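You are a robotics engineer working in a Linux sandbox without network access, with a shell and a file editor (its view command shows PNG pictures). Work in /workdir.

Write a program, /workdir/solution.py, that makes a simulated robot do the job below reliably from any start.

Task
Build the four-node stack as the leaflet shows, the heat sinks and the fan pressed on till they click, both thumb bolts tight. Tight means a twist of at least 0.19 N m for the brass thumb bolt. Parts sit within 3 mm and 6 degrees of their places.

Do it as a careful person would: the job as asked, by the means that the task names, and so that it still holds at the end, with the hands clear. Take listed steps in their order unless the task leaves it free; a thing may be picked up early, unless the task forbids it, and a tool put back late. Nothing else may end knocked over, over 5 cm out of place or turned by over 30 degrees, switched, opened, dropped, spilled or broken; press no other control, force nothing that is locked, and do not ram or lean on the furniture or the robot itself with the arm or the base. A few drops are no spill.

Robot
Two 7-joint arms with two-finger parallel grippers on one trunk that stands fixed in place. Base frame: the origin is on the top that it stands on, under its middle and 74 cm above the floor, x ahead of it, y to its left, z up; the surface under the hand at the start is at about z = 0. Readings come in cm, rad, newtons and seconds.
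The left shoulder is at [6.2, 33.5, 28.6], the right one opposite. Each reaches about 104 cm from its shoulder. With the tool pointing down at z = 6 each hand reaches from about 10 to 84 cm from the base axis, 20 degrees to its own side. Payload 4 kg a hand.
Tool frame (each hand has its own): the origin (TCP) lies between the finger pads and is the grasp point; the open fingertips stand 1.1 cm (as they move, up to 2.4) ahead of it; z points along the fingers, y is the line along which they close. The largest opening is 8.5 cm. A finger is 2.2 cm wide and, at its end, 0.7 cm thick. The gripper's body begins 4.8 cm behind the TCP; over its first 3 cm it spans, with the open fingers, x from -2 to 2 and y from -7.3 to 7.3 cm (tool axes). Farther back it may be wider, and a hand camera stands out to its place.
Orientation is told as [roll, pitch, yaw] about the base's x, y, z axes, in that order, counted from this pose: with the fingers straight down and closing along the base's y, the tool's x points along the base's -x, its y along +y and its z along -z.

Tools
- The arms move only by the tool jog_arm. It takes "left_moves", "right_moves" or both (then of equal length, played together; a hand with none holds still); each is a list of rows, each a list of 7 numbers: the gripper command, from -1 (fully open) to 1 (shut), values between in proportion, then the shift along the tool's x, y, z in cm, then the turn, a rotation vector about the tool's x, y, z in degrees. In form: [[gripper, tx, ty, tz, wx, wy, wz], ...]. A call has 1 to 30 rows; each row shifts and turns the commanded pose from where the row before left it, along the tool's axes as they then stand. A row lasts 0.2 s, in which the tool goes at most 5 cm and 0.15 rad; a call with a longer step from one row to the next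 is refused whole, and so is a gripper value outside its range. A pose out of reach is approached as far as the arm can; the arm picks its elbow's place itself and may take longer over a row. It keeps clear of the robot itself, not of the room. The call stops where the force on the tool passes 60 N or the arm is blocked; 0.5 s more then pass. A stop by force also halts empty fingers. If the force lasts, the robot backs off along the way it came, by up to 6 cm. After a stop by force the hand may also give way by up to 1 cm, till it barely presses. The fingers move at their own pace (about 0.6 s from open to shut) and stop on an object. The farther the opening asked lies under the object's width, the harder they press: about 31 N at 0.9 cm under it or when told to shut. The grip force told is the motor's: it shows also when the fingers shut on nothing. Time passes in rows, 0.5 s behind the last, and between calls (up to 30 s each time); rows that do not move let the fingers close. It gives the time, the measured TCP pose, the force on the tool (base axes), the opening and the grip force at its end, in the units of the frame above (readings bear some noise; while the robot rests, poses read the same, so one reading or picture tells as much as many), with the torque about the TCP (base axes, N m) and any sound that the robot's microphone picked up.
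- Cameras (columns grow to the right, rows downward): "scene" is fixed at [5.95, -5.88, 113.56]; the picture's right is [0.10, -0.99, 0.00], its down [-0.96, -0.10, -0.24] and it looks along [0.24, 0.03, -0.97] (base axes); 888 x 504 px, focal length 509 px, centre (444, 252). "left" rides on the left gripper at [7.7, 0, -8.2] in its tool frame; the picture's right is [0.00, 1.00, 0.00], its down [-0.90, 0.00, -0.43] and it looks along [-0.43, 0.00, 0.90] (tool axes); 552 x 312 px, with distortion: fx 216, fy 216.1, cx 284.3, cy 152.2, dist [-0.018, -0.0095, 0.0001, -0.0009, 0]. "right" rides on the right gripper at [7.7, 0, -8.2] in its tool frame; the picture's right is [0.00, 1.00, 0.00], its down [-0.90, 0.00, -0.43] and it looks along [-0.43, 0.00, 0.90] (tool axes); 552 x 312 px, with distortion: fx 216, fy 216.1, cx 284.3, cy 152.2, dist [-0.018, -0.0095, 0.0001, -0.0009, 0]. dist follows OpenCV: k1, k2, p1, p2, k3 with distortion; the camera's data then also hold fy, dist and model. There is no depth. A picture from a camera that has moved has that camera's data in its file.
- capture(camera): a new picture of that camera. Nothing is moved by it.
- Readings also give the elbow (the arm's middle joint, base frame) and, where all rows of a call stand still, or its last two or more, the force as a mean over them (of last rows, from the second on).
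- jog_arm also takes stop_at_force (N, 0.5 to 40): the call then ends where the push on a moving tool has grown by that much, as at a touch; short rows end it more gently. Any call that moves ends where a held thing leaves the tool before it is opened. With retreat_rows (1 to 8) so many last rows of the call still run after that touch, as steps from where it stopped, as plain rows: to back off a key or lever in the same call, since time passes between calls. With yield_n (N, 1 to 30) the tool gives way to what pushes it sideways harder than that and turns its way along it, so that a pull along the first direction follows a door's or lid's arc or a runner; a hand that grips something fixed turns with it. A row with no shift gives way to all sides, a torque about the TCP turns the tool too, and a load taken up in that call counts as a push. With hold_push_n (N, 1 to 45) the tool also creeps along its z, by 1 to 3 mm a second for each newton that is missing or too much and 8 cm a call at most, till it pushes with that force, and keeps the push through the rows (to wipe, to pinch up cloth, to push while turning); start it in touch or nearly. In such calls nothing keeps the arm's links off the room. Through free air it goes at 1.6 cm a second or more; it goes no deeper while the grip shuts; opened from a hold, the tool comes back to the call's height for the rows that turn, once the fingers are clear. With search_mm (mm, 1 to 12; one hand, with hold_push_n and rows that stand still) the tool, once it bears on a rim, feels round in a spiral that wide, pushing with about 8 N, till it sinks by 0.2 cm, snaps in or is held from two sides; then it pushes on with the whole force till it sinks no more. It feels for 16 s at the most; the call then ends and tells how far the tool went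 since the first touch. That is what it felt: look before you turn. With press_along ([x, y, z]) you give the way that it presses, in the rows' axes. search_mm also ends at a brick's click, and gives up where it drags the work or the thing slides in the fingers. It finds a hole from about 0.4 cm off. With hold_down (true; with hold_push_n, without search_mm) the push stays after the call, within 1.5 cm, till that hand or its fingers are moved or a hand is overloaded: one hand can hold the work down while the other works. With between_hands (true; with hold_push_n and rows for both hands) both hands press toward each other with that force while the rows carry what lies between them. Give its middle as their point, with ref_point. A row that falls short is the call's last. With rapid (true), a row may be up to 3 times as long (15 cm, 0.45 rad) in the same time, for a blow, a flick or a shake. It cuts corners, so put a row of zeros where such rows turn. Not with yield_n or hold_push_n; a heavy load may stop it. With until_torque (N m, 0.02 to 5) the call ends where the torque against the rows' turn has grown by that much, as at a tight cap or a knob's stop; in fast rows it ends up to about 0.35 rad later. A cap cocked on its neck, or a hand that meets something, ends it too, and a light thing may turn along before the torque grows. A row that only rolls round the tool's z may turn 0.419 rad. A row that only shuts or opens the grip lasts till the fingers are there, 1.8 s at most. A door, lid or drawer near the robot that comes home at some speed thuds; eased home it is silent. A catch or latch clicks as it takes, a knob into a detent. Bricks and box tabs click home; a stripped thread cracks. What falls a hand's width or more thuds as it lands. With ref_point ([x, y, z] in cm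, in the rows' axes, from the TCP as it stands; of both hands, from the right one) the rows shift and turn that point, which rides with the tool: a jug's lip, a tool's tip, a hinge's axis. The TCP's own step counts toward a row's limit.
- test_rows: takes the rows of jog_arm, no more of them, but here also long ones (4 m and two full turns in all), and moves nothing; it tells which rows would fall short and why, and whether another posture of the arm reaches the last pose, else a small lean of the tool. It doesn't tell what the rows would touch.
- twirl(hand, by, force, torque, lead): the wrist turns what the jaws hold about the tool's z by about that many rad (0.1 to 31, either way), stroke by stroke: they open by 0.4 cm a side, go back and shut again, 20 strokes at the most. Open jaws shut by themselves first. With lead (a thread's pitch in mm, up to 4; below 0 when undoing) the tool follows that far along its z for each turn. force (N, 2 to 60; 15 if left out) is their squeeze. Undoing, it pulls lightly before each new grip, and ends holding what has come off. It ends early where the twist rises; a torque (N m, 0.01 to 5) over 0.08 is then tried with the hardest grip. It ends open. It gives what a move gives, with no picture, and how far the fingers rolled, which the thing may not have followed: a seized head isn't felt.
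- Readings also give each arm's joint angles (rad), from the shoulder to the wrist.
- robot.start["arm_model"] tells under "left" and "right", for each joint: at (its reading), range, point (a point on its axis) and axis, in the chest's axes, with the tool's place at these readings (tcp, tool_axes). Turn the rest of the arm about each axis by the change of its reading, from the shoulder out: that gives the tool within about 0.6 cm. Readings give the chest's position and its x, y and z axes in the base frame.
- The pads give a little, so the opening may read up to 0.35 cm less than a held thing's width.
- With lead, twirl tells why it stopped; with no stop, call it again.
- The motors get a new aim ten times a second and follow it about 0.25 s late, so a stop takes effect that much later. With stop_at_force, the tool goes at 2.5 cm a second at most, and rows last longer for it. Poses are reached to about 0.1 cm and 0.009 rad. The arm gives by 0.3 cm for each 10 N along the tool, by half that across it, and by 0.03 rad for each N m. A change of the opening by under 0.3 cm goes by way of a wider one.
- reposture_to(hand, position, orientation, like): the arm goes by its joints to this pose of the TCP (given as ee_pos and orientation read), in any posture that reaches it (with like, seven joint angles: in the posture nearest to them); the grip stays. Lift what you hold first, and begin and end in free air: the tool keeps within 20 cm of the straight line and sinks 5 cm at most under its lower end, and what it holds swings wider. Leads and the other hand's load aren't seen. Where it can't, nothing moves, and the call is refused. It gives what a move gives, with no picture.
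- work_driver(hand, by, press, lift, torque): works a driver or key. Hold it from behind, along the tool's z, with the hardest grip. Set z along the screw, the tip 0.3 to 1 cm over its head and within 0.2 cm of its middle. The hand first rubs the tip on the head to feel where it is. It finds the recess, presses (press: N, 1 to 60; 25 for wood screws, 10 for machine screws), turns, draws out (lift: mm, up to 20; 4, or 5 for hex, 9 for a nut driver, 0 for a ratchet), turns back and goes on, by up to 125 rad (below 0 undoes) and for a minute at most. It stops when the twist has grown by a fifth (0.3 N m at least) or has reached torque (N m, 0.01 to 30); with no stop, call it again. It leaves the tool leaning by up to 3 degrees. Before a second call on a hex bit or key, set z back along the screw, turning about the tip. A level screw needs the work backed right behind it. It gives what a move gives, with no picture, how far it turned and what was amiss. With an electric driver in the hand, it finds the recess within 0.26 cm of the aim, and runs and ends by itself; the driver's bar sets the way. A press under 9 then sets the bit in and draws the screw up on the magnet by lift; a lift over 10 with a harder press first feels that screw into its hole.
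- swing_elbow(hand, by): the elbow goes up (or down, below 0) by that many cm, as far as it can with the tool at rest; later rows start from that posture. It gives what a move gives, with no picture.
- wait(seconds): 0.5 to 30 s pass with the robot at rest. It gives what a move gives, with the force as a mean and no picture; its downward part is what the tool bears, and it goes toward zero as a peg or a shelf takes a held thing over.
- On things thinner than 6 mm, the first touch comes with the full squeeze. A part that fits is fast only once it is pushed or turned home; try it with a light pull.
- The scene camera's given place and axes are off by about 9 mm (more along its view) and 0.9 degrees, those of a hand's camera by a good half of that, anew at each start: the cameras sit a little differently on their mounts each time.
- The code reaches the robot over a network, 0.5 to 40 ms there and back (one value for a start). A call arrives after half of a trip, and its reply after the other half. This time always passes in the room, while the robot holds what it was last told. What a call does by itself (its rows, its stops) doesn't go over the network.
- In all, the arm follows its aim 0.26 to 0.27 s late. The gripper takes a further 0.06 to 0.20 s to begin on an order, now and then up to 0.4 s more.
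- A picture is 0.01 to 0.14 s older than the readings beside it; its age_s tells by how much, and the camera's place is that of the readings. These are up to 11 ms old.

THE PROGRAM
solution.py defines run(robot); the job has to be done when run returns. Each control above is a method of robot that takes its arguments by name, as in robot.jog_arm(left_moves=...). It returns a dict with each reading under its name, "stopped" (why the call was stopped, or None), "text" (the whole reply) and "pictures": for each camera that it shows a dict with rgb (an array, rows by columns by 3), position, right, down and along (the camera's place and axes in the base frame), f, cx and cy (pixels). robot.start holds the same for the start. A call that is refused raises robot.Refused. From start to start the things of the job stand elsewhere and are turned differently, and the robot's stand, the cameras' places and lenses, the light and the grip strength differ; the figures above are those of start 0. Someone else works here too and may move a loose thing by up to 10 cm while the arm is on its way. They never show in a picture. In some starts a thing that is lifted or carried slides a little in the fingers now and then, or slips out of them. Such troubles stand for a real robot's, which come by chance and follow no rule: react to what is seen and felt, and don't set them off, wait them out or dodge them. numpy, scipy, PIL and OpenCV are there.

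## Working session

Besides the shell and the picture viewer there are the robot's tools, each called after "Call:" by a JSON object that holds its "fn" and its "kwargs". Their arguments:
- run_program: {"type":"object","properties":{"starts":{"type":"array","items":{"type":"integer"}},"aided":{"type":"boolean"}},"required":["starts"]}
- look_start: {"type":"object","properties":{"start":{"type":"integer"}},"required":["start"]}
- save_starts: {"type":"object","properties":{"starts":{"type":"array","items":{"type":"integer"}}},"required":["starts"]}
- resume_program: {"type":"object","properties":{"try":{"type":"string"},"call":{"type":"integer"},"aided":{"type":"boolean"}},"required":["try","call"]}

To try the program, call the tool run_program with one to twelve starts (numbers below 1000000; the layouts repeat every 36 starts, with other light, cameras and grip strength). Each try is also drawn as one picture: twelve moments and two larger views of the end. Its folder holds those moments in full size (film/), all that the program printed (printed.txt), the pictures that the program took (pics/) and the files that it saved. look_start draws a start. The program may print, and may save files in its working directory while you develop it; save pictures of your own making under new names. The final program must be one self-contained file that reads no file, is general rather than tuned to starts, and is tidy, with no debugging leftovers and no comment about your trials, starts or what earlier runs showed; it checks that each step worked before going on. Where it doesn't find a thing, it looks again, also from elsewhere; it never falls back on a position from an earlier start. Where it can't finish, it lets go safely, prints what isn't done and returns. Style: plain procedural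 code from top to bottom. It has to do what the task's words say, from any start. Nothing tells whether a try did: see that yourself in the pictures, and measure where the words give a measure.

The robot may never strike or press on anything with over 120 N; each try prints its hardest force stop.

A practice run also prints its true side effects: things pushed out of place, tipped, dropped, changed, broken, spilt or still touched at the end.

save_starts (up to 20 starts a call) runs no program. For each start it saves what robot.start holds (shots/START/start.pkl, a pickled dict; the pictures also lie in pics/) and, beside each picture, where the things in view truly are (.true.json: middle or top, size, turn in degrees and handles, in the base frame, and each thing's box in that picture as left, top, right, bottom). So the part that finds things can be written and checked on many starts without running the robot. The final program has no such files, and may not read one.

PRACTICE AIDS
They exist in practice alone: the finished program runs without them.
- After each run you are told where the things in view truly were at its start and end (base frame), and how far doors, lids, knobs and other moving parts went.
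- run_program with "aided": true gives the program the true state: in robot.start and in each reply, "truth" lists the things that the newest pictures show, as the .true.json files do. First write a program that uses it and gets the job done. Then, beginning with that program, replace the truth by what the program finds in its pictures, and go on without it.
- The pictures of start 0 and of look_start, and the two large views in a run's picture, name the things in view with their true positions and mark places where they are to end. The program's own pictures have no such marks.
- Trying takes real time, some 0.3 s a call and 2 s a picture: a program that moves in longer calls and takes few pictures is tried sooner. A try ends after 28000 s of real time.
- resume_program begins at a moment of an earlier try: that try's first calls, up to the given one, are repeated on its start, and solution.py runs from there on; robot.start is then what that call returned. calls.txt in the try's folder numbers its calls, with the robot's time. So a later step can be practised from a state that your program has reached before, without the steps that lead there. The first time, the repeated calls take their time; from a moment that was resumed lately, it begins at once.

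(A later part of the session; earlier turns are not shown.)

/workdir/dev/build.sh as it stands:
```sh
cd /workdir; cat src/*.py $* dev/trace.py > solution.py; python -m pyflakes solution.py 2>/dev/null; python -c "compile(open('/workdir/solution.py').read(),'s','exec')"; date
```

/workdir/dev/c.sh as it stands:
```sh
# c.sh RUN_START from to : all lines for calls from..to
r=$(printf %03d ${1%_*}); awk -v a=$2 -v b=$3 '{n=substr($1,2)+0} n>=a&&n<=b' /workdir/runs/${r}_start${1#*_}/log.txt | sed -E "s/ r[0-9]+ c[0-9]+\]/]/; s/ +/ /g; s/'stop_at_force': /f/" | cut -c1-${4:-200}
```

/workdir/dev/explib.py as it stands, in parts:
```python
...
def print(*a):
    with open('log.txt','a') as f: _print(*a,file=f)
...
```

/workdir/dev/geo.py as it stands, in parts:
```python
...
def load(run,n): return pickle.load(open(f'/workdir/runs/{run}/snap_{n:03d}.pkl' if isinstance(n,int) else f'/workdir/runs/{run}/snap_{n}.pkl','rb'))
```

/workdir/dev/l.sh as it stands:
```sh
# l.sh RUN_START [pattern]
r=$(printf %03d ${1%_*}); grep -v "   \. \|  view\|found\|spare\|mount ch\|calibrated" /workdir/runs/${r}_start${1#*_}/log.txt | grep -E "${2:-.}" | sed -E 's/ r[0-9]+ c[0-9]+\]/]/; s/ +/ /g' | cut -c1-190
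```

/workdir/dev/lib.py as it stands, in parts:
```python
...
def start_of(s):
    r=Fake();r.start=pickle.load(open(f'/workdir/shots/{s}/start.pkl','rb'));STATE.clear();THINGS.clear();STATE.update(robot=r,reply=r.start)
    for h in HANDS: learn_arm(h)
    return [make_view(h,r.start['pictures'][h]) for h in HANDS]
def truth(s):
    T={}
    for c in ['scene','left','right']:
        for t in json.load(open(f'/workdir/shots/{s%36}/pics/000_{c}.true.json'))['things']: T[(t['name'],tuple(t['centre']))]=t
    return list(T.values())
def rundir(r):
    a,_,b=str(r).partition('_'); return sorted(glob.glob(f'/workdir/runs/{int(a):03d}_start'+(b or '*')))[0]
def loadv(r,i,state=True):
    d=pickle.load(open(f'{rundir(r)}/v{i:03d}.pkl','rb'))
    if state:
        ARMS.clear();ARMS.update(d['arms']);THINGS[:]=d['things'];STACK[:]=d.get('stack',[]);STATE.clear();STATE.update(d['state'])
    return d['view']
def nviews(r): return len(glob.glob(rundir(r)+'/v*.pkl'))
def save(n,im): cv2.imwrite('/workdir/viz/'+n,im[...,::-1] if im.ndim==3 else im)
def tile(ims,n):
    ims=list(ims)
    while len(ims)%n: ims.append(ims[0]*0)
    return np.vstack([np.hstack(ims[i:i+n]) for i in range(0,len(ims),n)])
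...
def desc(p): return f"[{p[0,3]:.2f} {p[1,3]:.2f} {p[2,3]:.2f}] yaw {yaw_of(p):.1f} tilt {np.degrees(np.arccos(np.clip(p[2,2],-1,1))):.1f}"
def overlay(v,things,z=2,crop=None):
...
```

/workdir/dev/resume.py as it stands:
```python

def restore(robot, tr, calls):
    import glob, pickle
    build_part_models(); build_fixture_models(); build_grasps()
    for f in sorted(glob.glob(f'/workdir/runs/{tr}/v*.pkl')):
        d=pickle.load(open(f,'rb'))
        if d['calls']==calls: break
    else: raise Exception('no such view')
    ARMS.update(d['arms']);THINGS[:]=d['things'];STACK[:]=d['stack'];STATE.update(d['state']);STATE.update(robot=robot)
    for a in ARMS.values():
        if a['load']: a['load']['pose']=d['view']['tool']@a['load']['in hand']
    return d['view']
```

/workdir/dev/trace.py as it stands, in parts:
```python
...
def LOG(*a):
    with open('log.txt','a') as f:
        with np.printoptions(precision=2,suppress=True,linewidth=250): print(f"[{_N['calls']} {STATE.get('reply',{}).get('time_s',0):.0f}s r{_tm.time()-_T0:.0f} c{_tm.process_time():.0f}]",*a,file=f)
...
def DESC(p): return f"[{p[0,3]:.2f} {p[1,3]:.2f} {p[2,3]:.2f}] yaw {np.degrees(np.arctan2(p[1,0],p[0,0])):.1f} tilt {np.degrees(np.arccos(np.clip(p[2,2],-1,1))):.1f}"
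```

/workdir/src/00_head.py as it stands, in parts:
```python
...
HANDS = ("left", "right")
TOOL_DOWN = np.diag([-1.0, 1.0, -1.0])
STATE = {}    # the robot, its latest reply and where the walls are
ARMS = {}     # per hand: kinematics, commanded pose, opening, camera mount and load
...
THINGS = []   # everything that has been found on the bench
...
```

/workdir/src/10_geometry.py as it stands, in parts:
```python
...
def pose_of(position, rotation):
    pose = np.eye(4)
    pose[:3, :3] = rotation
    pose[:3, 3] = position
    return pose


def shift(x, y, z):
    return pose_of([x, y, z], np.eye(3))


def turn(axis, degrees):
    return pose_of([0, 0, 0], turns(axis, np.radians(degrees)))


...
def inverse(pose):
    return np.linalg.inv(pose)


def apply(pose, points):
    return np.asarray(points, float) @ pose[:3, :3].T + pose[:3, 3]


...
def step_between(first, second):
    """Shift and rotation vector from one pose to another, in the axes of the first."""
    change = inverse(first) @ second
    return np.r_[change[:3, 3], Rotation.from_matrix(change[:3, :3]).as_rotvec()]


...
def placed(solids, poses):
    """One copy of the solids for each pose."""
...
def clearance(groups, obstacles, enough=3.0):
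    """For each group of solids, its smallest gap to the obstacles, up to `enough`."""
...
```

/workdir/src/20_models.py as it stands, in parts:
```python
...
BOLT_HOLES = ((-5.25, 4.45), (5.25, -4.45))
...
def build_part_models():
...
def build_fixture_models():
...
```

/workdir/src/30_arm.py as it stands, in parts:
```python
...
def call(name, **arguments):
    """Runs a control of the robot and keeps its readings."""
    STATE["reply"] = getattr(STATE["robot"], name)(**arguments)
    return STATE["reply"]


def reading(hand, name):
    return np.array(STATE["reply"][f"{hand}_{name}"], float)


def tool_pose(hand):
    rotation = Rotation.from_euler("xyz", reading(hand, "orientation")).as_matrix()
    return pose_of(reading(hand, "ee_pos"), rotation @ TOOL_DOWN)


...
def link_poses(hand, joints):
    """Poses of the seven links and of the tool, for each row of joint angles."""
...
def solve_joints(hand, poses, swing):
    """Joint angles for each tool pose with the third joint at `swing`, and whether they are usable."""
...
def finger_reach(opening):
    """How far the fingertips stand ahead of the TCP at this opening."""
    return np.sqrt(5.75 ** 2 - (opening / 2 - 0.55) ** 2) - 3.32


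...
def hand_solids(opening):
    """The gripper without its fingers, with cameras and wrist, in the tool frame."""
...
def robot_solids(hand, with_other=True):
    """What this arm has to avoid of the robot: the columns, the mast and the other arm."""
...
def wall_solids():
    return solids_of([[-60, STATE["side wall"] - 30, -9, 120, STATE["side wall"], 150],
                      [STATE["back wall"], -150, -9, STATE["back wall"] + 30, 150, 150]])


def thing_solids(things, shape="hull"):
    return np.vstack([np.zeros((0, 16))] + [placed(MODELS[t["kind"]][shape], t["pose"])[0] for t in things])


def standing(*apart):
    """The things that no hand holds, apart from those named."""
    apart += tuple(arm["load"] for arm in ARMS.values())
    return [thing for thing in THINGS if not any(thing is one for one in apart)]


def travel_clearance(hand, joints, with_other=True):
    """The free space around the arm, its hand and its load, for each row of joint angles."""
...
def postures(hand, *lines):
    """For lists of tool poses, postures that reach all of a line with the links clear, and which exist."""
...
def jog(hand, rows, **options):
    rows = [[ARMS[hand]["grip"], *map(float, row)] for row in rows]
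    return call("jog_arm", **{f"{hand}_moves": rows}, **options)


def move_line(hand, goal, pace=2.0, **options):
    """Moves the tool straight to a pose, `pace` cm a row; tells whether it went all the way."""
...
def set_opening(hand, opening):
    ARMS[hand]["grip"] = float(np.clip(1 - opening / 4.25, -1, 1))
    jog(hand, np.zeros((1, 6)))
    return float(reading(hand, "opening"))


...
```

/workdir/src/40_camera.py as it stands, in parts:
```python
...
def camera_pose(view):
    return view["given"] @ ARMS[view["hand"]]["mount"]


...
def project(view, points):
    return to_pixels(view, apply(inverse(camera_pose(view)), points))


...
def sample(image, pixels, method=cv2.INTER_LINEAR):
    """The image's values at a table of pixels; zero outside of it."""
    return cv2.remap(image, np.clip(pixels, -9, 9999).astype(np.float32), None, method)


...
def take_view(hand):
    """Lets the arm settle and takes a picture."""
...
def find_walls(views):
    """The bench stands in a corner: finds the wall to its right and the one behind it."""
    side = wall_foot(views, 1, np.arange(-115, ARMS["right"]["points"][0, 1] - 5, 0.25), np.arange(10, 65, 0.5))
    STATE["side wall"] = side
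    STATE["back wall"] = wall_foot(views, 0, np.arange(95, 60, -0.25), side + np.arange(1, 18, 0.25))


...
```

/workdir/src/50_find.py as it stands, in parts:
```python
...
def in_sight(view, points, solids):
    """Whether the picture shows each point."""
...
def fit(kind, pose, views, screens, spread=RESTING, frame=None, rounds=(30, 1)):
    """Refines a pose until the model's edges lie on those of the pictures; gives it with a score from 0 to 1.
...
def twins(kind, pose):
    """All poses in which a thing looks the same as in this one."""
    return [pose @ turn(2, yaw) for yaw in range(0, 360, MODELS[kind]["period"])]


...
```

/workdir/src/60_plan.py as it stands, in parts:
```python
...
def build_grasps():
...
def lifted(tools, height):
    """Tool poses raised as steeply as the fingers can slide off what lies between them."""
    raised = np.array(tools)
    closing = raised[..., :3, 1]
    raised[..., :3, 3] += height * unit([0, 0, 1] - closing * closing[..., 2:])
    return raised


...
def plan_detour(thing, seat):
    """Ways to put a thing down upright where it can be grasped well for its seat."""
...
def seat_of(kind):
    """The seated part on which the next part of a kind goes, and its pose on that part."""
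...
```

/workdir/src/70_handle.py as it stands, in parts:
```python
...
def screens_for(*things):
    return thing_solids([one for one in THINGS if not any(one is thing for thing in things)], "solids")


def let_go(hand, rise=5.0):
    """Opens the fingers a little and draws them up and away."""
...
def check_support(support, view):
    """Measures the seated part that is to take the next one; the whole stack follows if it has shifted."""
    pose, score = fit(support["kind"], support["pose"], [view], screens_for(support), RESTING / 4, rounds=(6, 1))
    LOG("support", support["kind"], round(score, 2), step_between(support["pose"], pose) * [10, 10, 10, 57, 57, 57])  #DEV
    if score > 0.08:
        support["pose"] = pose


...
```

```bash
cd /workdir
cat > /tmp/a.py <<'E'
exec(open('/workdir/dev/lib.py').read())
build_part_models();build_fixture_models()
for s in range(36):
    V=start_of(s);find_walls(V)
    b=[t for t in truth(s) if t['name']=='stack base'][0];P=shift(*b['centre'][:2],0)@turn(2,b['yaw'])
    out=[]
    for h in BOLT_HOLES:
        p=apply(P,[*h,16.4]);o=f"d{np.linalg.norm(p[:2]-ARMS['right']['points'][0,:2]):.0f}"
        for hand in HANDS:
            T=np.array([shift(*p)@turn(2,y)@pose_of([0,0,0],TOOL_DOWN) for y in range(0,360,10)])
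            j,f=postures(hand,T,lifted(T,7),lifted(T,14))
            c=np.minimum(*[clearance(placed(hand_solids(3.8),lifted(T,k)),np.vstack([robot_solids(hand,False),wall_solids()])) for k in (0,7)])>0
            o+=f" {hand[0]}{f.sum():2d}/{(f&c).sum():2d}"
        out.append(o)
    print(s,b['centre'][:2],b['yaw'],STATE['side wall'],out)
E
python /tmp/a.py
```

```text
0 [25.5, -1.1] -4.0 -44.5 ['d39 l34/34 r35/35', 'd36 l36/36 r35/35']
1 [28.4, 0.4] -87.0 -45.25 ['d47 l35/35 r36/36', 'd33 l36/36 r34/34']
2 [20.9, -45.0] -104.0 -89.5 ['d22 l 0/ 0 r33/33', 'd19 l 0/ 0 r34/31']
3 [27.7, -3.3] -84.0 -44.25 ['d44 l35/35 r36/36', 'd30 l36/36 r33/33']
4 [27.9, 0.9] -86.0 -44.75 ['d47 l34/34 r36/36', 'd33 l36/36 r34/34']
5 [23.6, -0.9] 45.0 -45.0 ['d33 l34/34 r34/34', 'd41 l36/36 r35/35']
6 [24.6, -5.4] -92.0 -49.25 ['d40 l36/36 r36/36', 'd26 l36/36 r33/33']
7 [23.2, -3.7] -11.0 -45.0 ['d37 l34/34 r35/35', 'd32 l36/36 r34/34']
8 [29.9, -0.1] -84.0 -44.5 ['d48 l35/35 r36/36', 'd34 l36/36 r34/34']
9 [24.4, -21.0] -92.0 -64.5 ['d29 l35/35 r34/34', 'd15 l34/17 r 0/ 0']
10 [25.5, -28.8] -86.0 -74.5 ['d25 l35/35 r33/33', 'd15 l 0/ 0 r 0/ 0']
11 [23.8, -1.2] -24.0 -44.75 ['d41 l34/34 r35/35', 'd33 l36/36 r34/34']
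12 [23.0, -14.6] -89.0 -59.75 ['d32 l36/36 r34/34', 'd18 l34/28 r34/28']
13 [21.2, -12.7] 164.0 -54.25 ['d24 l35/35 r33/33', 'd28 l36/36 r34/34']
14 [29.5, -32.3] -100.0 -74.75 ['d29 l 0/ 0 r33/33', 'd19 l 0/ 0 r35/35']
15 [30.8, -38.4] -89.0 -84.0 ['d29 l 0/ 0 r33/33', 'd23 l 0/ 0 r33/33']
16 [28.9, -9.3] -103.0 -54.5 ['d40 l36/36 r36/36', 'd26 l35/35 r33/33']
17 [20.1, -21.5] -166.0 -64.5 ['d22 l35/35 r33/33', 'd17 l35/23 r 0/ 0']
18 [27.3, -22.2] -90.0 -64.75 ['d30 l36/36 r33/33', 'd18 l34/28 r33/30']
19 [20.4, -45.0] -73.0 -91.25 ['d18 l 0/ 0 r34/31', 'd22 l 0/ 0 r33/33']
20 [27.3, -2.9] -91.0 -45.25 ['d44 l35/35 r36/36', 'd30 l36/36 r34/34']
21 [24.5, -18.6] -94.0 -65.25 ['d30 l36/36 r33/33', 'd17 l35/22 r 0/ 0']
22 [28.7, -21.0] -90.0 -64.75 ['d32 l36/36 r34/34', 'd19 l34/34 r34/34']
23 [25.8, 1.3] -66.0 -43.75 ['d46 l34/34 r36/36', 'd33 l36/36 r34/34']
24 [25.9, -16.8] 146.0 -59.25 ['d24 l35/35 r33/33', 'd29 l36/36 r33/33']
25 [23.9, -16.8] 116.0 -59.25 ['d19 l35/32 r35/32', 'd30 l36/36 r33/33']
26 [22.6, -8.1] 88.0 -50.0 ['d23 l35/35 r33/33', 'd37 l35/35 r34/34']
27 [19.4, -13.9] -3.0 -59.75 ['d25 l35/35 r33/33', 'd23 l35/35 r33/33']
28 [22.5, -16.8] -153.0 -59.5 ['d27 l35/35 r33/33', 'd20 l34/33 r33/32']
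29 [28.7, -6.0] -90.0 -49.75 ['d42 l35/35 r35/35', 'd28 l35/35 r33/33']
30 [28.7, -1.0] -90.0 -43.75 ['d46 l35/35 r36/36', 'd32 l36/36 r34/34']
31 [27.2, -0.8] -88.0 -44.25 ['d45 l35/35 r36/36', 'd32 l36/36 r34/34']
32 [20.3, 0.9] -10.0 -44.75 ['d40 l33/33 r36/36', 'd34 l36/36 r34/34']
33 [29.8, -41.4] -93.0 -86.0 ['d29 l 0/ 0 r33/33', 'd23 l 0/ 0 r34/34']
34 [21.0, -22.1] 70.0 -64.5 ['d12 l34/ 0 r 0/ 0', 'd25 l35/35 r34/34']
35 [23.2, -22.5] 174.0 -65.0 ['d23 l35/35 r34/34', 'd20 l35/34 r34/33']
```

```bash
cd /workdir && cat > dev/e8.py <<'E'

def run(robot):
    view=restore(robot,'015_start0',503); hand='right'; thing=ARMS[hand]['load']; kind='bolt'
    pose, score = fit(kind, thing["pose"], [view], np.zeros((0, 16)), np.array([0.06, 0.04, 0.015, 0.005, 0.01, 0.01]), view["tool"] @ shift(0, 0, 1.8), (6, 1))
    thing['in hand']=inverse(view['tool'])@pose
    support, offset = seat_of(kind)
    check_support(support, view)
    goal = support["pose"] @ offset
    tool = goal @ inverse(thing["in hand"])
    move_line(hand,lifted(tool,14))
    for h in (11,5,-1.5):
        ok=move_line(hand,lifted(tool,h),0.4,stop_at_force=2.5); LOG('down',(tool_pose(hand)-tool)[:3,3])
        if not ok: break
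    let_go(hand)
    v=take_view(hand)
    pose,score=fit(kind,thing['pose'],[v],screens_for(thing),np.array([.15,.15,.1,1e-5,1e-5,1e-5]),rounds=(10,1)); LOG('bolt',DESC(pose),score)
    knob=apply(pose,[0,0,14.0])
    lean=20;dip=1.1*np.sin(np.radians(lean))
    grasp=shift(-dip,0,-.6+abs(dip))@turn(1,lean)@pose_of([0,0,finger_reach(2.4)],TOOL_DOWN)
    at=lambda yaw:shift(*knob)@turn(2,yaw)@grasp
    def arc(a,b,deg,**k):
        P=[ARMS[hand]['aim']]+[at(y) for y in np.linspace(a,b,int(np.ceil(abs(a-b)/deg))+1)[1:]]
        rows=[step_between(x,y)*[1,1,1,57.29578,57.29578,57.29578] for x,y in zip(P,P[1:])]
        r=jog(hand,rows,**k); ARMS[hand]['aim']=tool_pose(hand) if r['stopped'] else P[-1]; return r
    def twist():
        T=[]
        for _ in range(3):
            r=call('wait',seconds=.5); F=reading(hand,'mean force') if f'{hand}_mean force' in r else reading(hand,'ft_force')
            T.append((reading(hand,'ft_torque')+np.cross((tool_pose(hand)[:3,3]-knob)/100,F))[2])
        LOG('twist',np.array(T),'F',F,'grip',reading(hand,'finger_force'),[k for k in r if k.startswith('right')] if not STATE.get('k') else ''); STATE['k']=1
        return F
    set_opening(hand,3.6)
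    move_line(hand,lifted(at(-90),3));move_line(hand,at(-90),.5,stop_at_force=5)
    for n in range(14):
        set_opening(hand,2.0)
        F=twist(); knob[:2]+=.015*F[:2]
        knob[2]-=.1*170/360
        r=arc(-90,-260,8,until_torque=.08); F=twist(); knob[:2]+=.015*F[:2]
        set_opening(hand,3.4)
        y=np.degrees(reading(hand,'orientation')[2]); y=(y+300)%360-300
        if abs(y+90)>1: arc(y,-90,8)
        if r['stopped']: break
    set_opening(hand,0)
    for t in (.2,.25,.3):
        arc(-90,-130,1.4,until_torque=t); twist()
        set_opening(hand,3.4); move_line(hand,at(-90)); set_opening(hand,0)
    set_opening(hand,3.4); move_line(hand,shift(*knob)@turn(2,-120)@pose_of([0,0,finger_reach(2.4)-.6],TOOL_DOWN))
    for t in (.25,.35,.45,.6,.9):
        r=call('twirl',hand=hand,by=3,lead=1.0,torque=t); LOG(t,r['stopped'],[ (k,r[k]) for k in r if not k.startswith(('left','right','chest','text','truth'))])
E
sh dev/build.sh dev/resume.py dev/e8.py
```

```text
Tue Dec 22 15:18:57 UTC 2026
```

Call:
{"fn": "resume_program", "kwargs": {"try": "015_start0", "call": 503}}

```text
start 0: the program ran to its end; ended at 1189 s after 150 calls; force stops 0; side effects: none; picture: runs/017_start0/film.png
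truly, at the start (base frame, cm): stack base middle [25.5, -1.1, 1.0], turned -4.0 degrees; blue deck middle [41.5, 30.1, 1.7], turned -88.0 degrees; node board middle [16.6, -17.8, 0.8], turned -35.0 degrees; silver drive middle [34.0, 11.9, 1.1], turned 71.0 degrees; green deck middle [16.3, 16.5, 1.7], turned -101.0 degrees; node board middle [22.5, -35.2, 2.2], turned 114.0 degrees; silver drive middle [40.6, -19.6, 1.1], turned -90.0 degrees; yellow deck middle [26.5, 31.4, 1.7], turned -90.0 degrees; node board middle [34.2, -39.3, 0.8], turned -12.0 degrees; silver drive middle [47.7, -18.6, 1.6], turned 3.0 degrees; red deck middle [45.6, 14.6, 1.7], turned 179.0 degrees; node board middle [31.5, -19.3, 2.4], turned -37.0 degrees; silver drive middle [46.0, -35.3, 1.1], turned -102.0 degrees; white roof middle [43.9, 1.0, 0.6], turned -94.0 degrees; black heat sink middle [59.8, -28.7, 0.7], turned 47.0 degrees; black heat sink middle [68.5, -29.0, 0.7], turned -88.0 degrees
truly, at the end (base frame, cm): stack base middle [25.2, -1.8, 1.0], turned 8.0 degrees; blue deck middle [25.2, -1.8, 3.1], turned 8.0 degrees; silver drive middle [24.5, 2.1, 8.4], turned 8.0 degrees; green deck middle [25.1, -1.8, 5.9], turned 8.0 degrees; node board middle [25.5, -3.4, 11.4], turned 9.0 degrees; silver drive middle [24.5, 2.1, 2.8], turned -172.0 degrees; yellow deck middle [25.1, -1.7, 8.7], turned 8.0 degrees; silver drive middle [24.5, 2.0, 5.6], turned 8.0 degrees; red deck middle [25.1, -1.7, 11.5], turned 8.0 degrees; silver drive middle [24.6, 2.1, 11.2], turned -171.0 degrees; white roof middle [25.1, -1.7, 13.1], turned 8.0 degrees; roof fan middle [25.1, -1.7, 13.9], turned 8.0 degrees; brass thumb bolt middle [19.3, 1.8, 8.1], turned -18.0 degrees; brass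 thumb bolt middle [51.4, -34.6, 7.8], turned -110.0 degrees; pink board rest middle [30.2, -23.5, 0.8], turned -90.0 degrees; drive holder middle [47.6, -16.6, 0.7], turned -87.0 degrees
```

```bash
cd /workdir && sh dev/l.sh 17_0 | head -30; sh dev/c.sh 17_0 0 999 330 | tail -34
```

```text
[0 910s] support roof 0.38 [ 0.12 0.68 -0. -0. -0. -0.02]
[2 914s] down [-0.11 -0.07 10.99]
[3 918s] down [ 0.01 -0.04 5.06]
[4 921s] down [-0.04 -0.12 0.61]
[8 924s] bolt [20.66 3.91 1.20] yaw -4.5 tilt 0.1 0.34094127488844056
[15 933s] twist [-0.01 -0.01 -0.03] F [-2.53 -0.05 0.65] grip 12.6 ['right_ee_pos', 'right_orientation', 'right_ft_force', 'right_mean force', 'right_ft_torque', 'right_opening', 'right_fing
[19 941s] twist [-0. -0.03 -0.03] F [ 0.79 0.46 -0.04] grip 10.4 
[25 952s] twist [ 0.02 0.01 -0.02] F [2.73 0.17 0.12] grip 13.2 
[29 960s] twist [ 0.01 0.04 -0. ] F [ 3.41 -4.19 1.09] grip 13.9 
[35 970s] twist [0.02 0.03 0.03] F [ 2.49 0.08 -0.16] grip 12.3 
[39 979s] twist [0. 0.05 0.03] F [3.52 0.11 0.02] grip 10.7 
[45 989s] twist [-0.02 -0.02 0.01] F [ 2.87 -0.64 0.18] grip 12.9 
[49 997s] twist [0.08 0.03 0.03] F [ 1.91 -5.58 1.39] grip 13.0 
[55 1008s] twist [-0.01 0.04 -0. ] F [-0.04 0.62 0.48] grip 12.0 
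[59 1016s] twist [0.06 0.04 0.02] F [ 0.4 -4.25 0.41] grip 12.7 
[65 1027s] twist [ 0.01 -0.03 -0.01] F [ 2.6 -0.41 0.02] grip 10.8 
[69 1035s] twist [-0. -0. -0.01] F [ 1.21 -0.55 3.16] grip 11.1 
[75 1046s] twist [ 0.04 0.01 -0.01] F [ 2.7 -0.15 0.23] grip 13.3 
[79 1054s] twist [-0.02 -0.03 -0.04] F [1.15 0.26 0.02] grip 13.5 
[85 1064s] twist [ 0.04 -0.03 -0. ] F [2.54 0.71 0.64] grip 11.9 
[89 1072s] twist [-0.03 0. -0.07] F [ 3.49 2.71 -0.01] grip 11.3 
[95 1084s] twist [-0.02 0.01 0.04] F [ 2.82 -0.24 0.03] grip 13.2 
[99 1092s] twist [0.04 0.09 0.02] F [ 1.19 -3.98 2.29] grip 12.8 
[105 1103s] twist [-0.01 -0.02 0.02] F [ 2.68 -0.09 0.27] grip 12.4 
[109 1111s] twist [-0.02 0.04 0.01] F [ 0.69 -0.18 0.29] grip 10.8 
[115 1121s] twist [ 0.05 0.02 -0. ] F [ 2.36 -0.62 0.62] grip 12.7 
[119 1127s] twist [-0.07 0.05 0.05] F [ 0.59 0.09 -0.03] grip 12.1 
[126 1142s] twist [0.02 0.04 0.01] F [-0.12 -0.16 -0.13] grip 24.6 
[133 1156s] twist [ 0. -0. -0.03] F [-0.14 0.44 0.12] grip 24.9 
[140 1170s] twist [ 0.01 -0.02 0.01] F [-0.06 0.04 0.46] grip 25.0 
[115 1121s] twist [ 0.05 0.02 -0. ] F [ 2.36 -0.62 0.62] grip 12.7 
[116 1121s] . jog_a r [19.59 3.38 16.76] [ -0.2 20.1 -156.8] F [-0.1 0. -0.5] o 2.39 {'until_torque': 0.08} stopped in row 10 (right hand): the torque grew by the amount asked; the commanded pose is now the measured one
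[119 1127s] twist [-0.07 0.05 0.05] F [ 0.59 0.09 -0.03] grip 12.1 
[120 1127s] . jog_a r [19.59 3.37 16.76] [ -0.2 20.2 -156.6] F [ 0.2 -0.5 0.5] o 3.36 
[121 1129s] . jog_a r [20.77 3.88 17.26] [ -0.1 20.9 -89.6] F [-11.2 9.8 9.1] o 3.55 
[122 1131s] . jog_a r [21.43 3.31 16.93] [ -0.1 20.6 -90. ] F [0.5 0.1 0.5] o 0.02 stopped in row 1 (right hand): the held thing left the tool; the commanded pose is now the measured one
[123 1132s] . jog_a r [21.2 3.42 16.84] [ -0.6 20.5 -130.2] F [ 0.4 0.8 -0.4] o 0.02 {'until_torque': 0.2}
[126 1142s] twist [0.02 0.04 0.01] F [-0.12 -0.16 -0.13] grip 24.6 
[127 1142s] . jog_a r [21.18 3.42 16.85] [ -0.6 20.5 -130.2] F [-0.8 -0.5 0.2] o 3.38 
[128 1143s] . jog_a r [21.21 3.7 17.06] [ -0.3 21.1 -90.1] F [-2.9 5.3 2.4] o 3.45 
[129 1146s] . jog_a r [21.36 3.32 16.9 ] [ -0.3 20.6 -90.1] F [-0.5 0.2 -0.2] o 0.01 
[130 1147s] . jog_a r [21.09 3.39 16.92] [ -0.8 20.4 -130.5] F [ 0.2 0.4 -0.1] o 0.01 {'until_torque': 0.25}
[133 1156s] twist [ 0. -0. -0.03] F [-0.14 0.44 0.12] grip 24.9 
[134 1156s] . jog_a r [21.08 3.38 16.94] [ -0.8 20.4 -130.4] F [-0.1 -0.5 0.2] o 3.4 
[135 1157s] . jog_a r [21.23 3.64 17.11] [ 0. 21.3 -90.1] F [-4.1 6.3 0. ] o 3.42 
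[136 1159s] . jog_a r [21.38 3.37 17.01] [ 0. 20.8 -90.1] F [1.1 0.6 0.2] o 0.03 
[137 1160s] . jog_a r [21.07 3.4 16.95] [ -0.8 20.2 -130.2] F [0. 0.2 0.2] o 0.03 {'until_torque': 0.3}
[140 1170s] twist [ 0.01 -0.02 0.01] F [-0.06 0.04 0.46] grip 25.0 
[141 1170s] . jog_a r [21.07 3.4 16.93] [ -0.8 20.2 -130.7] F [0.1 0.1 0.3] o 3.4 
[142 1171s] . jog_a r [21.18 3.61 17.04] [ -0.3 21.3 -90.2] F [-2.8 6.5 0.9] o 3.42 
[143 1174s] . jog_a r [21.31 3.34 16.94] [ -0.3 20.8 -90.3] F [ 0. -0.4 0.4] o 0.01 
[144 1175s] . jog_a r [21.45 3.52 17.09] [ -0.1 21.1 -90.3] F [2.1 2.3 1.2] o 3.36 
[145 1176s] . jog_a r [21.33 3.81 16.68] [ -0.4 0.6 -120.4] F [-0.3 -0.6 -0.4] o 3.39 
[146 1178s] . twirl r [21.33 3.82 16.67] [ -0.4 0.6 -120.3] F [0.4 0. 1. ] o 0.0 {'by': 3, 'lead': 1.0, 'torque': 0.25} fingers rolled: 0.0 strokes: 0 stopped: the jaws are shut, and hold nothing
[146 1180s] 0.25 the jaws are shut, and hold nothing [('stopped', 'the jaws are shut, and hold nothing'), ('time_s', 1180.3), ('fingers rolled', 0.0), ('strokes', 0), ('pictures', {})]
[147 1180s] . twirl r [21.33 3.82 16.68] [ -0.4 0.6 -120.3] F [-0.1 0.3 0.2] o 0.0 {'by': 3, 'lead': 1.0, 'torque': 0.35} fingers rolled: 0.0 strokes: 0 stopped: the jaws are shut, and hold nothing
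[147 1182s] 0.35 the jaws are shut, and hold nothing [('stopped', 'the jaws are shut, and hold nothing'), ('time_s', 1182.4), ('fingers rolled', 0.0), ('strokes', 0), ('pictures', {})]
[148 1182s] . twirl r [21.33 3.82 16.68] [ -0.4 0.6 -120.3] F [-0.4 0.3 -0.2] o 0.0 {'by': 3, 'lead': 1.0, 'torque': 0.45} fingers rolled: 0.0 strokes: 0 stopped: the jaws are shut, and hold nothing
[148 1184s] 0.45 the jaws are shut, and hold nothing [('stopped', 'the jaws are shut, and hold nothing'), ('time_s', 1184.4), ('fingers rolled', 0.0), ('strokes', 0), ('pictures', {})]
[149 1184s] . twirl r [21.33 3.82 16.68] [ -0.4 0.6 -120.3] F [-0.2 -0.4 0.1] o 0.0 {'by': 3, 'lead': 1.0, 'torque': 0.6} fingers rolled: 0.0 strokes: 0 stopped: the jaws are shut, and hold nothing
[149 1186s] 0.6 the jaws are shut, and hold nothing [('stopped', 'the jaws are shut, and hold nothing'), ('time_s', 1186.5), ('fingers rolled', 0.0), ('strokes', 0), ('pictures', {})]
[150 1186s] . twirl r [21.33 3.82 16.68] [ -0.4 0.6 -120.3] F [ 0.8 -0.6 -0.6] o 0.0 {'by': 3, 'lead': 1.0, 'torque': 0.9} fingers rolled: 0.0 strokes: 0 stopped: the jaws are shut, and hold nothing
[150 1189s] 0.9 the jaws are shut, and hold nothing [('stopped', 'the jaws are shut, and hold nothing'), ('time_s', 1188.6), ('fingers rolled', 0.0), ('strokes', 0), ('pictures', {})]
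[150 1189s] END
```

```bash
cd /workdir && python - <<'E'
s=open('dev/e8.py').read()
s=s.replace('lean=20;','lean=0;').replace('; knob[:2]+=.015*F[:2]','').replace('for _ in range(3):','for _ in range(2):')
s=s.replace("r=arc(-90,-260,8,until_torque=.08)","r=arc(-90,-260,8,until_torque=.1)")
open('dev/e8.py','w').write(s)
E
sh dev/build.sh dev/resume.py dev/e8.py
```

```text
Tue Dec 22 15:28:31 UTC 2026
```

Call:
{"fn": "resume_program", "kwargs": {"try": "015_start0", "call": 503}}

```text
start 0: the program ran to its end; ended at 1263 s after 125 calls; force stops 0; side effects: none; picture: runs/018_start0/film.png
truly, at the start (base frame, cm): stack base middle [25.5, -1.1, 1.0], turned -4.0 degrees; blue deck middle [41.5, 30.1, 1.7], turned -88.0 degrees; node board middle [16.6, -17.8, 0.8], turned -35.0 degrees; silver drive middle [34.0, 11.9, 1.1], turned 71.0 degrees; green deck middle [16.3, 16.5, 1.7], turned -101.0 degrees; node board middle [22.5, -35.2, 2.2], turned 114.0 degrees; silver drive middle [40.6, -19.6, 1.1], turned -90.0 degrees; yellow deck middle [26.5, 31.4, 1.7], turned -90.0 degrees; node board middle [34.2, -39.3, 0.8], turned -12.0 degrees; silver drive middle [47.7, -18.6, 1.6], turned 3.0 degrees; red deck middle [45.6, 14.6, 1.7], turned 179.0 degrees; node board middle [31.5, -19.3, 2.4], turned -37.0 degrees; silver drive middle [46.0, -35.3, 1.1], turned -102.0 degrees; white roof middle [43.9, 1.0, 0.6], turned -94.0 degrees; black heat sink middle [59.8, -28.7, 0.7], turned 47.0 degrees; black heat sink middle [68.5, -29.0, 0.7], turned -88.0 degrees
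truly, at the end (base frame, cm): stack base middle [25.4, -1.0, 1.0], turned -4.0 degrees; blue deck middle [25.4, -1.0, 3.1], turned -4.0 degrees; silver drive middle [25.8, 3.0, 8.4], turned -4.0 degrees; green deck middle [25.4, -0.9, 5.9], turned -4.0 degrees; node board middle [25.4, -2.6, 11.4], turned -3.0 degrees; silver drive middle [25.6, 3.0, 2.8], turned 176.0 degrees; yellow deck middle [25.4, -0.9, 8.7], turned -4.0 degrees; silver drive middle [25.7, 3.0, 5.6], turned -4.0 degrees; red deck middle [25.5, -0.9, 11.5], turned -3.0 degrees; silver drive middle [25.8, 3.0, 11.2], turned 177.0 degrees; white roof middle [25.4, -0.9, 13.1], turned -3.0 degrees; roof fan middle [25.4, -0.9, 13.9], turned -3.0 degrees; brass thumb bolt middle [20.4, 3.8, 8.1], turned -59.0 degrees; brass thumb bolt middle [51.4, -34.6, 7.8], turned -110.0 degrees; pink board rest middle [30.2, -23.5, 0.8], turned -90.0 degrees; drive holder middle [47.6, -16.6, 0.7], turned -87.0 degrees
```

```bash
cd /workdir && sh dev/l.sh 18_0 | sed -n 7,14p | cut -c1-100; sh dev/c.sh 18_0 0 999 250 | tail -33
```

```text
[17 938s] twist [0.05 0.02] F [-0.58 -4.19 1.91] grip 12.3 
[22 948s] twist [ 0.01 -0.02] F [-2.06 0.05 0.11] grip 11.6 
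[25 955s] twist [0.02 0.02] F [-1.03 -4.83 1.41] grip 10.8 
[30 964s] twist [0.04 0.02] F [-2.42 -0.36 0.28] grip 13.8 
[33 971s] twist [0.04 0.05] F [-0.74 -4.2 1.25] grip 13.7 
[38 981s] twist [0.04 0.04] F [-2.5 0.43 -0.11] grip 11.9 
[41 988s] twist [0.04 0.02] F [ 0.62 -3.94 1.1 ] grip 12.6 
[46 997s] twist [0.04 0.04] F [-2.36 -0.05 0.63] grip 11.2 
[95 1097s] . jog_a r [20.55 3.9 16.46] [ -0.1 -0.1 -106. ] F [-2.3 0.3 -0.2] o 2.5 {'until_torque': 0.1} stopped in row 3 (right hand): the torque grew by the amount asked; the commanded pose is now the measured one
[97 1100s] twist [-0.07 0.02] F [-1.21 -0.99 0.05] grip 13.5 
[98 1100s] . jog_a r [20.57 3.93 16.47] [ -0.1 -0.1 -105.9] F [-0.1 -0.5 -0.2] o 3.39 
[99 1102s] . jog_a r [20.59 3.93 16.48] [ -0.1 -0.1 -90. ] F [0.1 0.2 0. ] o 3.39 
[100 1102s] . jog_a r [20.51 3.93 16.49] [ -0.3 0. -89.8] F [-3. -0.5 0.2] o 2.44 
[101 1104s] . jog_a r [20.54 3.92 16.47] [ -0.2 -0.1 -103.5] F [-1.6 -0.1 0.9] o 2.42 {'until_torque': 0.2} stopped in row 11 (right hand): the torque grew by the amount asked; the commanded pose is now the measured one
[103 1110s] twist [0.02 0.05] F [-0.34 -0.02 0.12] grip 30.1 
[104 1110s] . jog_a r [20.54 3.92 16.47] [ -0.2 -0.1 -103.4] F [1. 0. 0.3] o 3.45 
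[105 1112s] . jog_a r [20.69 3.82 16.48] [ -0.1 -0.1 -89.7] F [ 0.5 -0.3 -0.5] o 3.45 
[106 1113s] . jog_a r [20.5 3.82 16.5 ] [ -0.3 -0.1 -89.6] F [-3.7 -0.3 1. ] o 2.43 
[107 1114s] . jog_a r [20.53 3.87 16.47] [ -0.1 0. -111.2] F [-1.3 -0.1 0.3] o 2.41 {'until_torque': 0.25} stopped in row 17 (right hand): the torque grew by the amount asked; the commanded pose is now the measured one
[109 1122s] twist [0.04 0.01] F [-0.24 0.04 -0.04] grip 31.0 
[110 1122s] . jog_a r [20.53 3.87 16.47] [ -0.1 0. -111. ] F [ 0.5 0. -0.3] o 3.44 
[111 1123s] . jog_a r [20.65 3.94 16.49] [ 0. 0. -89.8] F [0.3 0.2 0.3] o 3.44 
[112 1124s] . jog_a r [20.51 3.97 16.49] [ -0.1 0. -89.6] F [-2.1 -0.5 0.4] o 2.49 
[113 1126s] . jog_a r [20.61 3.99 16.47] [ -0.3 -0.1 -117.7] F [-1.1 -0.4 0.8] o 2.42 {'until_torque': 0.3} stopped in row 22 (right hand): the torque grew by the amount asked; the commanded pose is now the measured one
[115 1135s] twist [0.09 0.1 ] F [-0.03 -0.06 0.3 ] grip 30.5 
[116 1135s] . jog_a r [20.61 3.99 16.46] [ -0.3 -0.1 -117.6] F [ 0. 0.7 -0.1] o 3.43 
[117 1136s] . jog_a r [20.61 3.92 16.51] [ -0.1 0. -89.8] F [0.6 0.5 0.8] o 3.43 
[118 1138s] . jog_a r [20.5 3.92 16.5 ] [ -0.1 0. -89.7] F [-2.8 -0.8 0.8] o 2.45 
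[119 1139s] . jog_a r [20.6 3.92 16.49] [ -0.1 0. -89.7] F [ 0.2 -0.5 0.5] o 3.44 
[120 1140s] . jog_a r [20.55 3.91 16.43] [ -0.1 0. -119.9] F [ 0.6 0. -0.7] o 3.44 
[121 1142s] . twirl r [20.54 3.93 16.43] [ 0. 0. -120.1] F [ 0.5 0.2 -0.1] o 3.75 {'by': 3, 'lead': 1.0, 'torque': 0.25} fingers rolled: 0.017 strokes: 2 stopped: the twist at the wrist rose to the torque asked for
[121 1153s] 0.25 the twist at the wrist rose to the torque asked for [('stopped', 'the twist at the wrist rose to the torque asked for'), ('time_s', 1153.3), ('fingers rolled', 0.017), ('strokes', 2), ('pictures', {})]
[122 1153s] . twirl r [20.48 3.7 16.4 ] [-0.1 -0.1 64.2] F [0.2 0.4 0.8] o 3.69 {'by': 3, 'lead': 1.0, 'torque': 0.35} fingers rolled: 3.002 strokes: 3
[122 1174s] 0.35 None [('stopped', None), ('time_s', 1174.0), ('fingers rolled', 3.002), ('strokes', 3), ('pictures', {})]
[123 1174s] . twirl r [20.46 3.81 16.47] [-0.1 -0.2 73.1] F [ 0.1 -1. 0.4] o 3.77 {'by': 3, 'lead': 1.0, 'torque': 0.45} fingers rolled: 3.002 strokes: 4
[123 1210s] 0.45 None [('stopped', None), ('time_s', 1210.5), ('fingers rolled', 3.002), ('strokes', 4), ('pictures', {})]
[124 1210s] . twirl r [20.44 3.77 16.48] [-0.1 -0.1 81.1] F [ 0.3 -0.1 -0.7] o 3.77 {'by': 3, 'lead': 1.0, 'torque': 0.6} fingers rolled: 3.002 strokes: 3
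[124 1236s] 0.6 None [('stopped', None), ('time_s', 1236.5), ('fingers rolled', 3.002), ('strokes', 3), ('pictures', {})]
[125 1236s] . twirl r [20.42 3.8 16.48] [ 0. -0.3 89.3] F [ 0.6 -0.5 0.3] o 3.65 {'by': 3, 'lead': 1.0, 'torque': 0.9} fingers rolled: 3.002 strokes: 3
[125 1263s] 0.9 None [('stopped', None), ('time_s', 1262.8), ('fingers rolled', 3.002), ('strokes', 3), ('pictures', {})]
[125 1263s] END
```

```bash
cd /workdir
for s in 0 3 5 7 9 11; do echo == $s; sh dev/l.sh 15_$s "TRUE diff" | cut -c1-100 | head -14; done; cat > /tmp/a.py <<'E'
exec(open('/workdir/dev/lib.py').read())
for s in (0,3,5,7,9,11):
    o={}
    for i in range(19,min(45,nviews(f'15_{s}'))):
        v=loadv(f'15_{s}',i)
        if ARMS[v['hand']]['load']: o[v['hand']]=float(reading(v['hand'],'finger_force'))
    print(s,o)
E
python /tmp/a.py;  sh dev/l.sh 15_5 "PLAN|last|after" | tail -14
```

```text
== 0
[354 641s] TRUE differs board [43.6, 22.2, 0.8] 122.0 0 by [18.28 24.97 -2.23]
[425 773s] TRUE differs heat sink [30.6, 19.0, 0.7] -159.0 0 by [ 6.53 21.67 -2.49]
== 3
[105 197s] TRUE differs drive [45.8, -22.6, 2.4] 4.0 0 by [-6.14 -3.34 1.3 ]
== 5
[389 726s] TRUE differs heat sink [45.2, -42.0, 0.7] 177.0 0 by [ 21.45 -39.06 -2.49]
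== 7
[200 375s] TRUE differs drive [46.8, -9.2, 2.4] 2.0 0 by [ 1.94 -1.68 -5.15]
== 9
[118 217s] TRUE differs heat sink [40.9, -50.4, 0.7] -92.0 0 by [-6.41 9.93 0.05]
[185 311s] TRUE differs heat sink [22.7, -19.8, 3.3] 88.0 0 by [-0.22 0.03 -0.81]
== 11
[59 120s] TRUE differs blue deck [51.1, 31.8, 1.7] -90.0 0 by [7.09 0.59 0. ]
[59 120s] TRUE differs drive [65.7, -28.9, 1.1] 23.0 0 by [ 1.25 0.44 -0. ]
[362 652s] TRUE differs board [23.3, -2.8, 11.4] -24.0 0 by [-0.03 -0.02 -0.46]
0 {'left': 30.5, 'right': 30.6}
3 {'left': 29.9, 'right': 29.9}
5 {'left': 41.8, 'right': 41.7}
7 {'left': 34.4, 'right': 34.3}
9 {'left': 38.2, 'right': 37.8}
11 {'left': 33.6, 'right': 33.9}
[289 532s] PLAN heat sink left True 3.3 [30.47 -39.50 -0.00] yaw 134.9 tilt 0.0 grasp [0.45 -0.00 3.08] yaw -0.0 tilt 160.0 2.2 0.8
[297 553s] last look heat sink 0.37 [-0.72 -1.18 0. 0. 0. 0.1 ]
[311 582s] after heat sink True 0.22 [-0.17 0.31 1. 0.09 -0.11 -0.44]
[311 582s] PLAN red deck right True 0.5 [40.58 16.70 0.00] yaw -87.5 tilt 0.0 grasp [0.00 3.90 2.87] yaw 0.0 tilt 180.0 1.8 0.8
[318 604s] last look red deck 0.44 [ 0.74 -0.29 -0. 0. -0. 0. ]
[332 629s] after red deck True 0.42 [-0.4 0.63 0.05 0.11 0.03 -0.02]
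[332 629s] PLAN board left True 4.5 [20.47 -37.97 -0.00] yaw 152.7 tilt 0.0 grasp [3.40 -0.70 2.98] yaw -90.0 tilt 148.0 1.9 0.8
[339 643s] last look board 0.29 [-0.38 0.54 -0. 0. 0. -0.03]
[353 666s] after board True 0.38 [-0.1 -0.17 0.18 0.19 0.11 0.01]
[353 666s] PLAN drive left True 1.0 [46.20 -10.48 0.50] yaw -179.8 tilt 0.0 grasp [0.00 0.00 3.53] yaw 180.0 tilt 180.0 1.1 0.8
[358 672s] last look drive 0.24 [-0.15 0.43 -0. -0. 0. -0.04]
[372 697s] after drive True 0.34 [-0.7 -0.25 0.15 -0.24 0.03 0.32]
[372 697s] PLAN heat sink right False 7.2 [46.71 -41.27 -0.00] yaw 167.0 tilt 0.0 grasp [-0.00 -0.43 3.05] yaw -90.0 tilt 160.0 2.8 1.6
[379 714s] last look heat sink 0.4 [ 0.79 -0.54 -0. -0. -0. 0.16]
```

```bash
cd /workdir && sh dev/c.sh 15_5 377 386 250; sh dev/c.sh 15_11 362 367 250; sh dev/c.sh 15_5 387 440 | grep -v "  *\. \|view" | head;  cat > /tmp/a.py <<'E'
exec(open('/workdir/dev/lib.py').read())
build_part_models();build_fixture_models()
def by_calls(r,c):
    for i in range(nviews(r)):
        if pickle.load(open(f'{rundir(r)}/v{i:03d}.pkl','rb'))['calls']>=c: return loadv(r,i)
ims=[]
for r,c,p in (('15_5',379,[46.7,-41,0]),('15_5',389,[46.7,-41,0]),('15_9',113,[40.9,-50.4,0])):
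    v=by_calls(r,c); ims.append(overlay(v,THINGS,3,(p,250)))
save('a.png',tile(ims,3))
E
sed -n 3,5p /tmp/a.py >> dev/lib.py; python /tmp/a.py
```

```text
[377 711s] . repos r [ 48.01 -40.76 8.09] [-12.5 -19.9 -85.3] F [ 0.2 -0.5 1. ] o 4.39 dq=0.02 
[379 714s] view 63 right
[379 714s] last look heat sink 0.4 [ 0.79 -0.54 -0. -0. -0. 0.16]
[380 714s] . jog_a r [ 46.86 -40.85 3.22] [-12.6 -19.4 -85.3] F [-0.7 -0.8 0.1] o 4.39 {f6}
[381 716s] . jog_a r [ 46.91 -40.77 3.27] [-12.7 -19.5 -84.9] F [-0.9 0.1 1.8] o 2.97 
[382 718s] . jog_a r [ 46.98 -40.85 3.74] [-12.6 -19.4 -84.9] F [-0.7 -0.7 3.8] o 0.02 {f15} TOUCH
[383 719s] . jog_a r [ 47.49 -40.81 5.92] [-12.6 -19.4 -84.9] F [-0.1 -0.1 -0.2] o 0.02 {f6}
[384 720s] . jog_a r [ 47.49 -40.81 5.9 ] [-12.6 -19.4 -84.9] F [-1. -1.3 0.1] o 4.34 
[385 722s] . jog_a r [ 47.9 -40.8 7.97] [-12.5 -19.4 -85. ] F [ 0.3 -0.4 0.1] o 4.34 
[386 723s] . repos r [ 47.89 -40.83 15.08] [-10.7 -20.4 -89.9] F [0.5 0. 0.3] o 4.34 dq=0.00 
[362 652s] TRUE differs board [23.3, -2.8, 11.4] -24.0 0 by [-0.03 -0.02 -0.46]
[362 652s] view 63 left
[362 652s] after board True 0.05 [ 1.38 -2.02 4.28 0.14 -0.15 0.11]
[362 652s] PLAN drive right False 6.0 [64.45 -29.34 0.00] yaw 24.1 tilt 0.0 grasp [-0.00 -0.09 1.98] yaw -90.0 tilt 170.0 7 0.8
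[363 652s] . jog_a r [ 32.56 -32.84 53.95] [ -0.1 16.6 179.8] F [ 0.2 -0.2 -0.2] o 7.79 
[364 654s] . repos l [41.82 18.9 38.68] [ -5.7 -7.5 117.8] F [-0.7 0.1 -0.7] o 2.39 dq=0.00 
[365 657s] . repos l [31.33 40.75 53.97] [ -9.5 13.9 162.1] F [-0.5 0.5 1.2] o 2.39 dq=0.01 
[365 659s] PLAN drive right False 6.0 [64.45 -29.34 0.00] yaw 24.1 tilt 0.0 grasp [-0.00 -0.09 1.98] yaw -90.0 tilt 170.0 7 0.8
[366 659s] . jog_a r [ 32.57 -32.84 53.95] [ -0.1 16.6 179.8] F [0.5 0.3 0.5] o 7.79 
[366 661s] PLAN drive right False 6.0 [64.45 -29.34 0.00] yaw 24.1 tilt 0.0 grasp [-0.00 -0.09 1.98] yaw -90.0 tilt 170.0 7 0.8
[367 661s] . jog_a r [ 32.56 -32.84 53.95] [ -0.1 16.6 179.8] F [-0.1 0.5 0.2] o 7.79 
[367 663s] PLAN drive right False 5.9 [64.45 -29.34 0.00] yaw 24.1 tilt 0.0 grasp [-0.00 -0.09 1.98] yaw -90.0 tilt 170.0 7 0.8
[389 726s] TRUE differs heat sink [45.2, -42.0, 0.7] 177.0 0 by [ 21.45 -39.06 -2.49]
[396 743s] found heat sink 0.38 [45.16 -41.98 -0.00] yaw 177.2 tilt 0.0
```

View /workdir/viz/a.png

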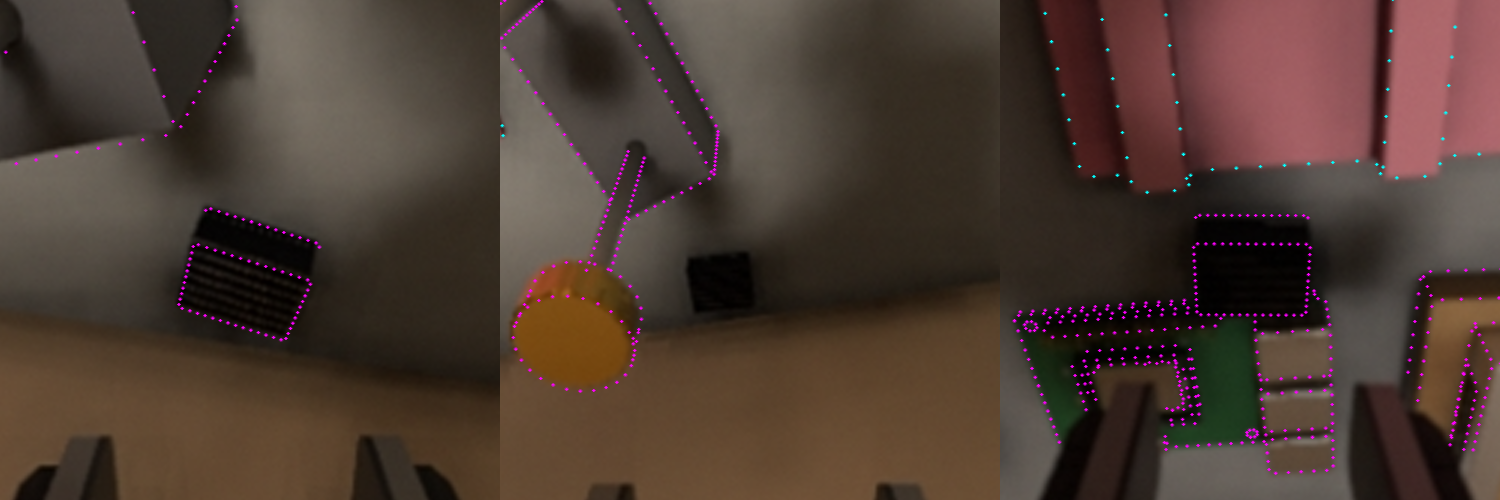

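```bash
cd /workdir && cat > /tmp/a.py <<'E'
exec(open('/workdir/dev/lib.py').read())
build_part_models();build_fixture_models();build_grasps()
out=[]
for r in ('15_0','15_5','15_11','15_7'):
  for i in range(19,nviews(r)):
    v=loadv(r,i);eye=camera_pose(v)[:3,3]
    for t in standing():
        if t['kind']!='drive' or t['seated']: continue
        for P in twins('drive',t['pose']):
            e=apply(inverse(P),eye)-[0,0,1.1];d=np.linalg.norm(e);q=-e[1]/d
            if q>.4 and d<22:
                pts=apply(P,np.stack(np.meshgrid(np.arange(-3.6,3.6,.02),-.57,np.arange(2.3,-.1,-.02),indexing='ij'),-1)[:,0].transpose(1,0,2))
                if in_sight(v,pts[30:90:10,70:290:20].reshape(-1,3),thing_solids(THINGS,'solids')).all(): out.append((q/d/d,d,q,sample(v['rgb'],project(v,pts),cv2.INTER_CUBIC)))
out.sort(key=lambda o:-o[0]);print([(round(o[1]),round(o[2],2)) for o in out[:12]])
save('a.png',tile([(255*(o[3]/255)**.6).astype(np.uint8) for o in out[:12]],4))
v=by_calls('15_11',362);th=[t for t in THINGS if t['kind']=='drive' and not t['seated']][0]
s,o=seat_of('drive');p=min(plan_detour(th,s['pose']@o),key=lambda p:p['cost']);h=p['hand']
print(desc(p['pick']),p['posture'],reading(h,'joint angles'),travel_clearance(h,p['posture'],False),STATE['back wall'],[desc(t['pose']) for t in THINGS if t['kind'] in('bolt','leaflet')])
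P=link_poses(h,p['posture'])[0,7]
for k in (3,7,12,18,26):
    j,u=solve_joints(h,[shift(0,0,k)@P],0);print(k,u,j,travel_clearance(h,j,False))
E
python /tmp/a.py
```

```text
[(14, np.float64(0.52)), (18, np.float64(0.67)), (20, np.float64(0.59)), (18, np.float64(0.44)), (18, np.float64(0.44)), (18, np.float64(0.44)), (19, np.float64(0.44)), (19, np.float64(0.43))]
[64.49 -29.42 1.98] yaw -65.9 tilt 170.0 [-0.02  0.93 -0.    1.18 -0.18  1.11 -1.04] [ 0.01 -0.25  0.    1.35  0.    1.75 -0.  ] [0.57] 74.5 ['[54.40 -1.04 0.63] yaw -0.0 tilt 30.0', '[54.43 60.98 0.60] yaw -0.0 tilt 30.1', '[56.20 -31.09 0.42] yaw 0.0 tilt 0.3', '[56.37 -25.88 0.45] yaw 0.0 tilt 1.2']
3 [ True] [[-0.02  0.89 -0.    1.16 -0.17  1.17 -1.06]] [0.59]
7 [ True] [[-0.02  0.85 -0.    1.11 -0.17  1.26 -1.07]] [1.51]
12 [ True] [[-0.02  0.81 -0.    1.03 -0.16  1.38 -1.09]] [1.51]
18 [ True] [[-0.02  0.77 -0.    0.9  -0.16  1.54 -1.12]] [1.51]
26 [ True] [[-0.02  0.78 -0.    0.63 -0.16  1.8  -1.16]] [1.51]
```

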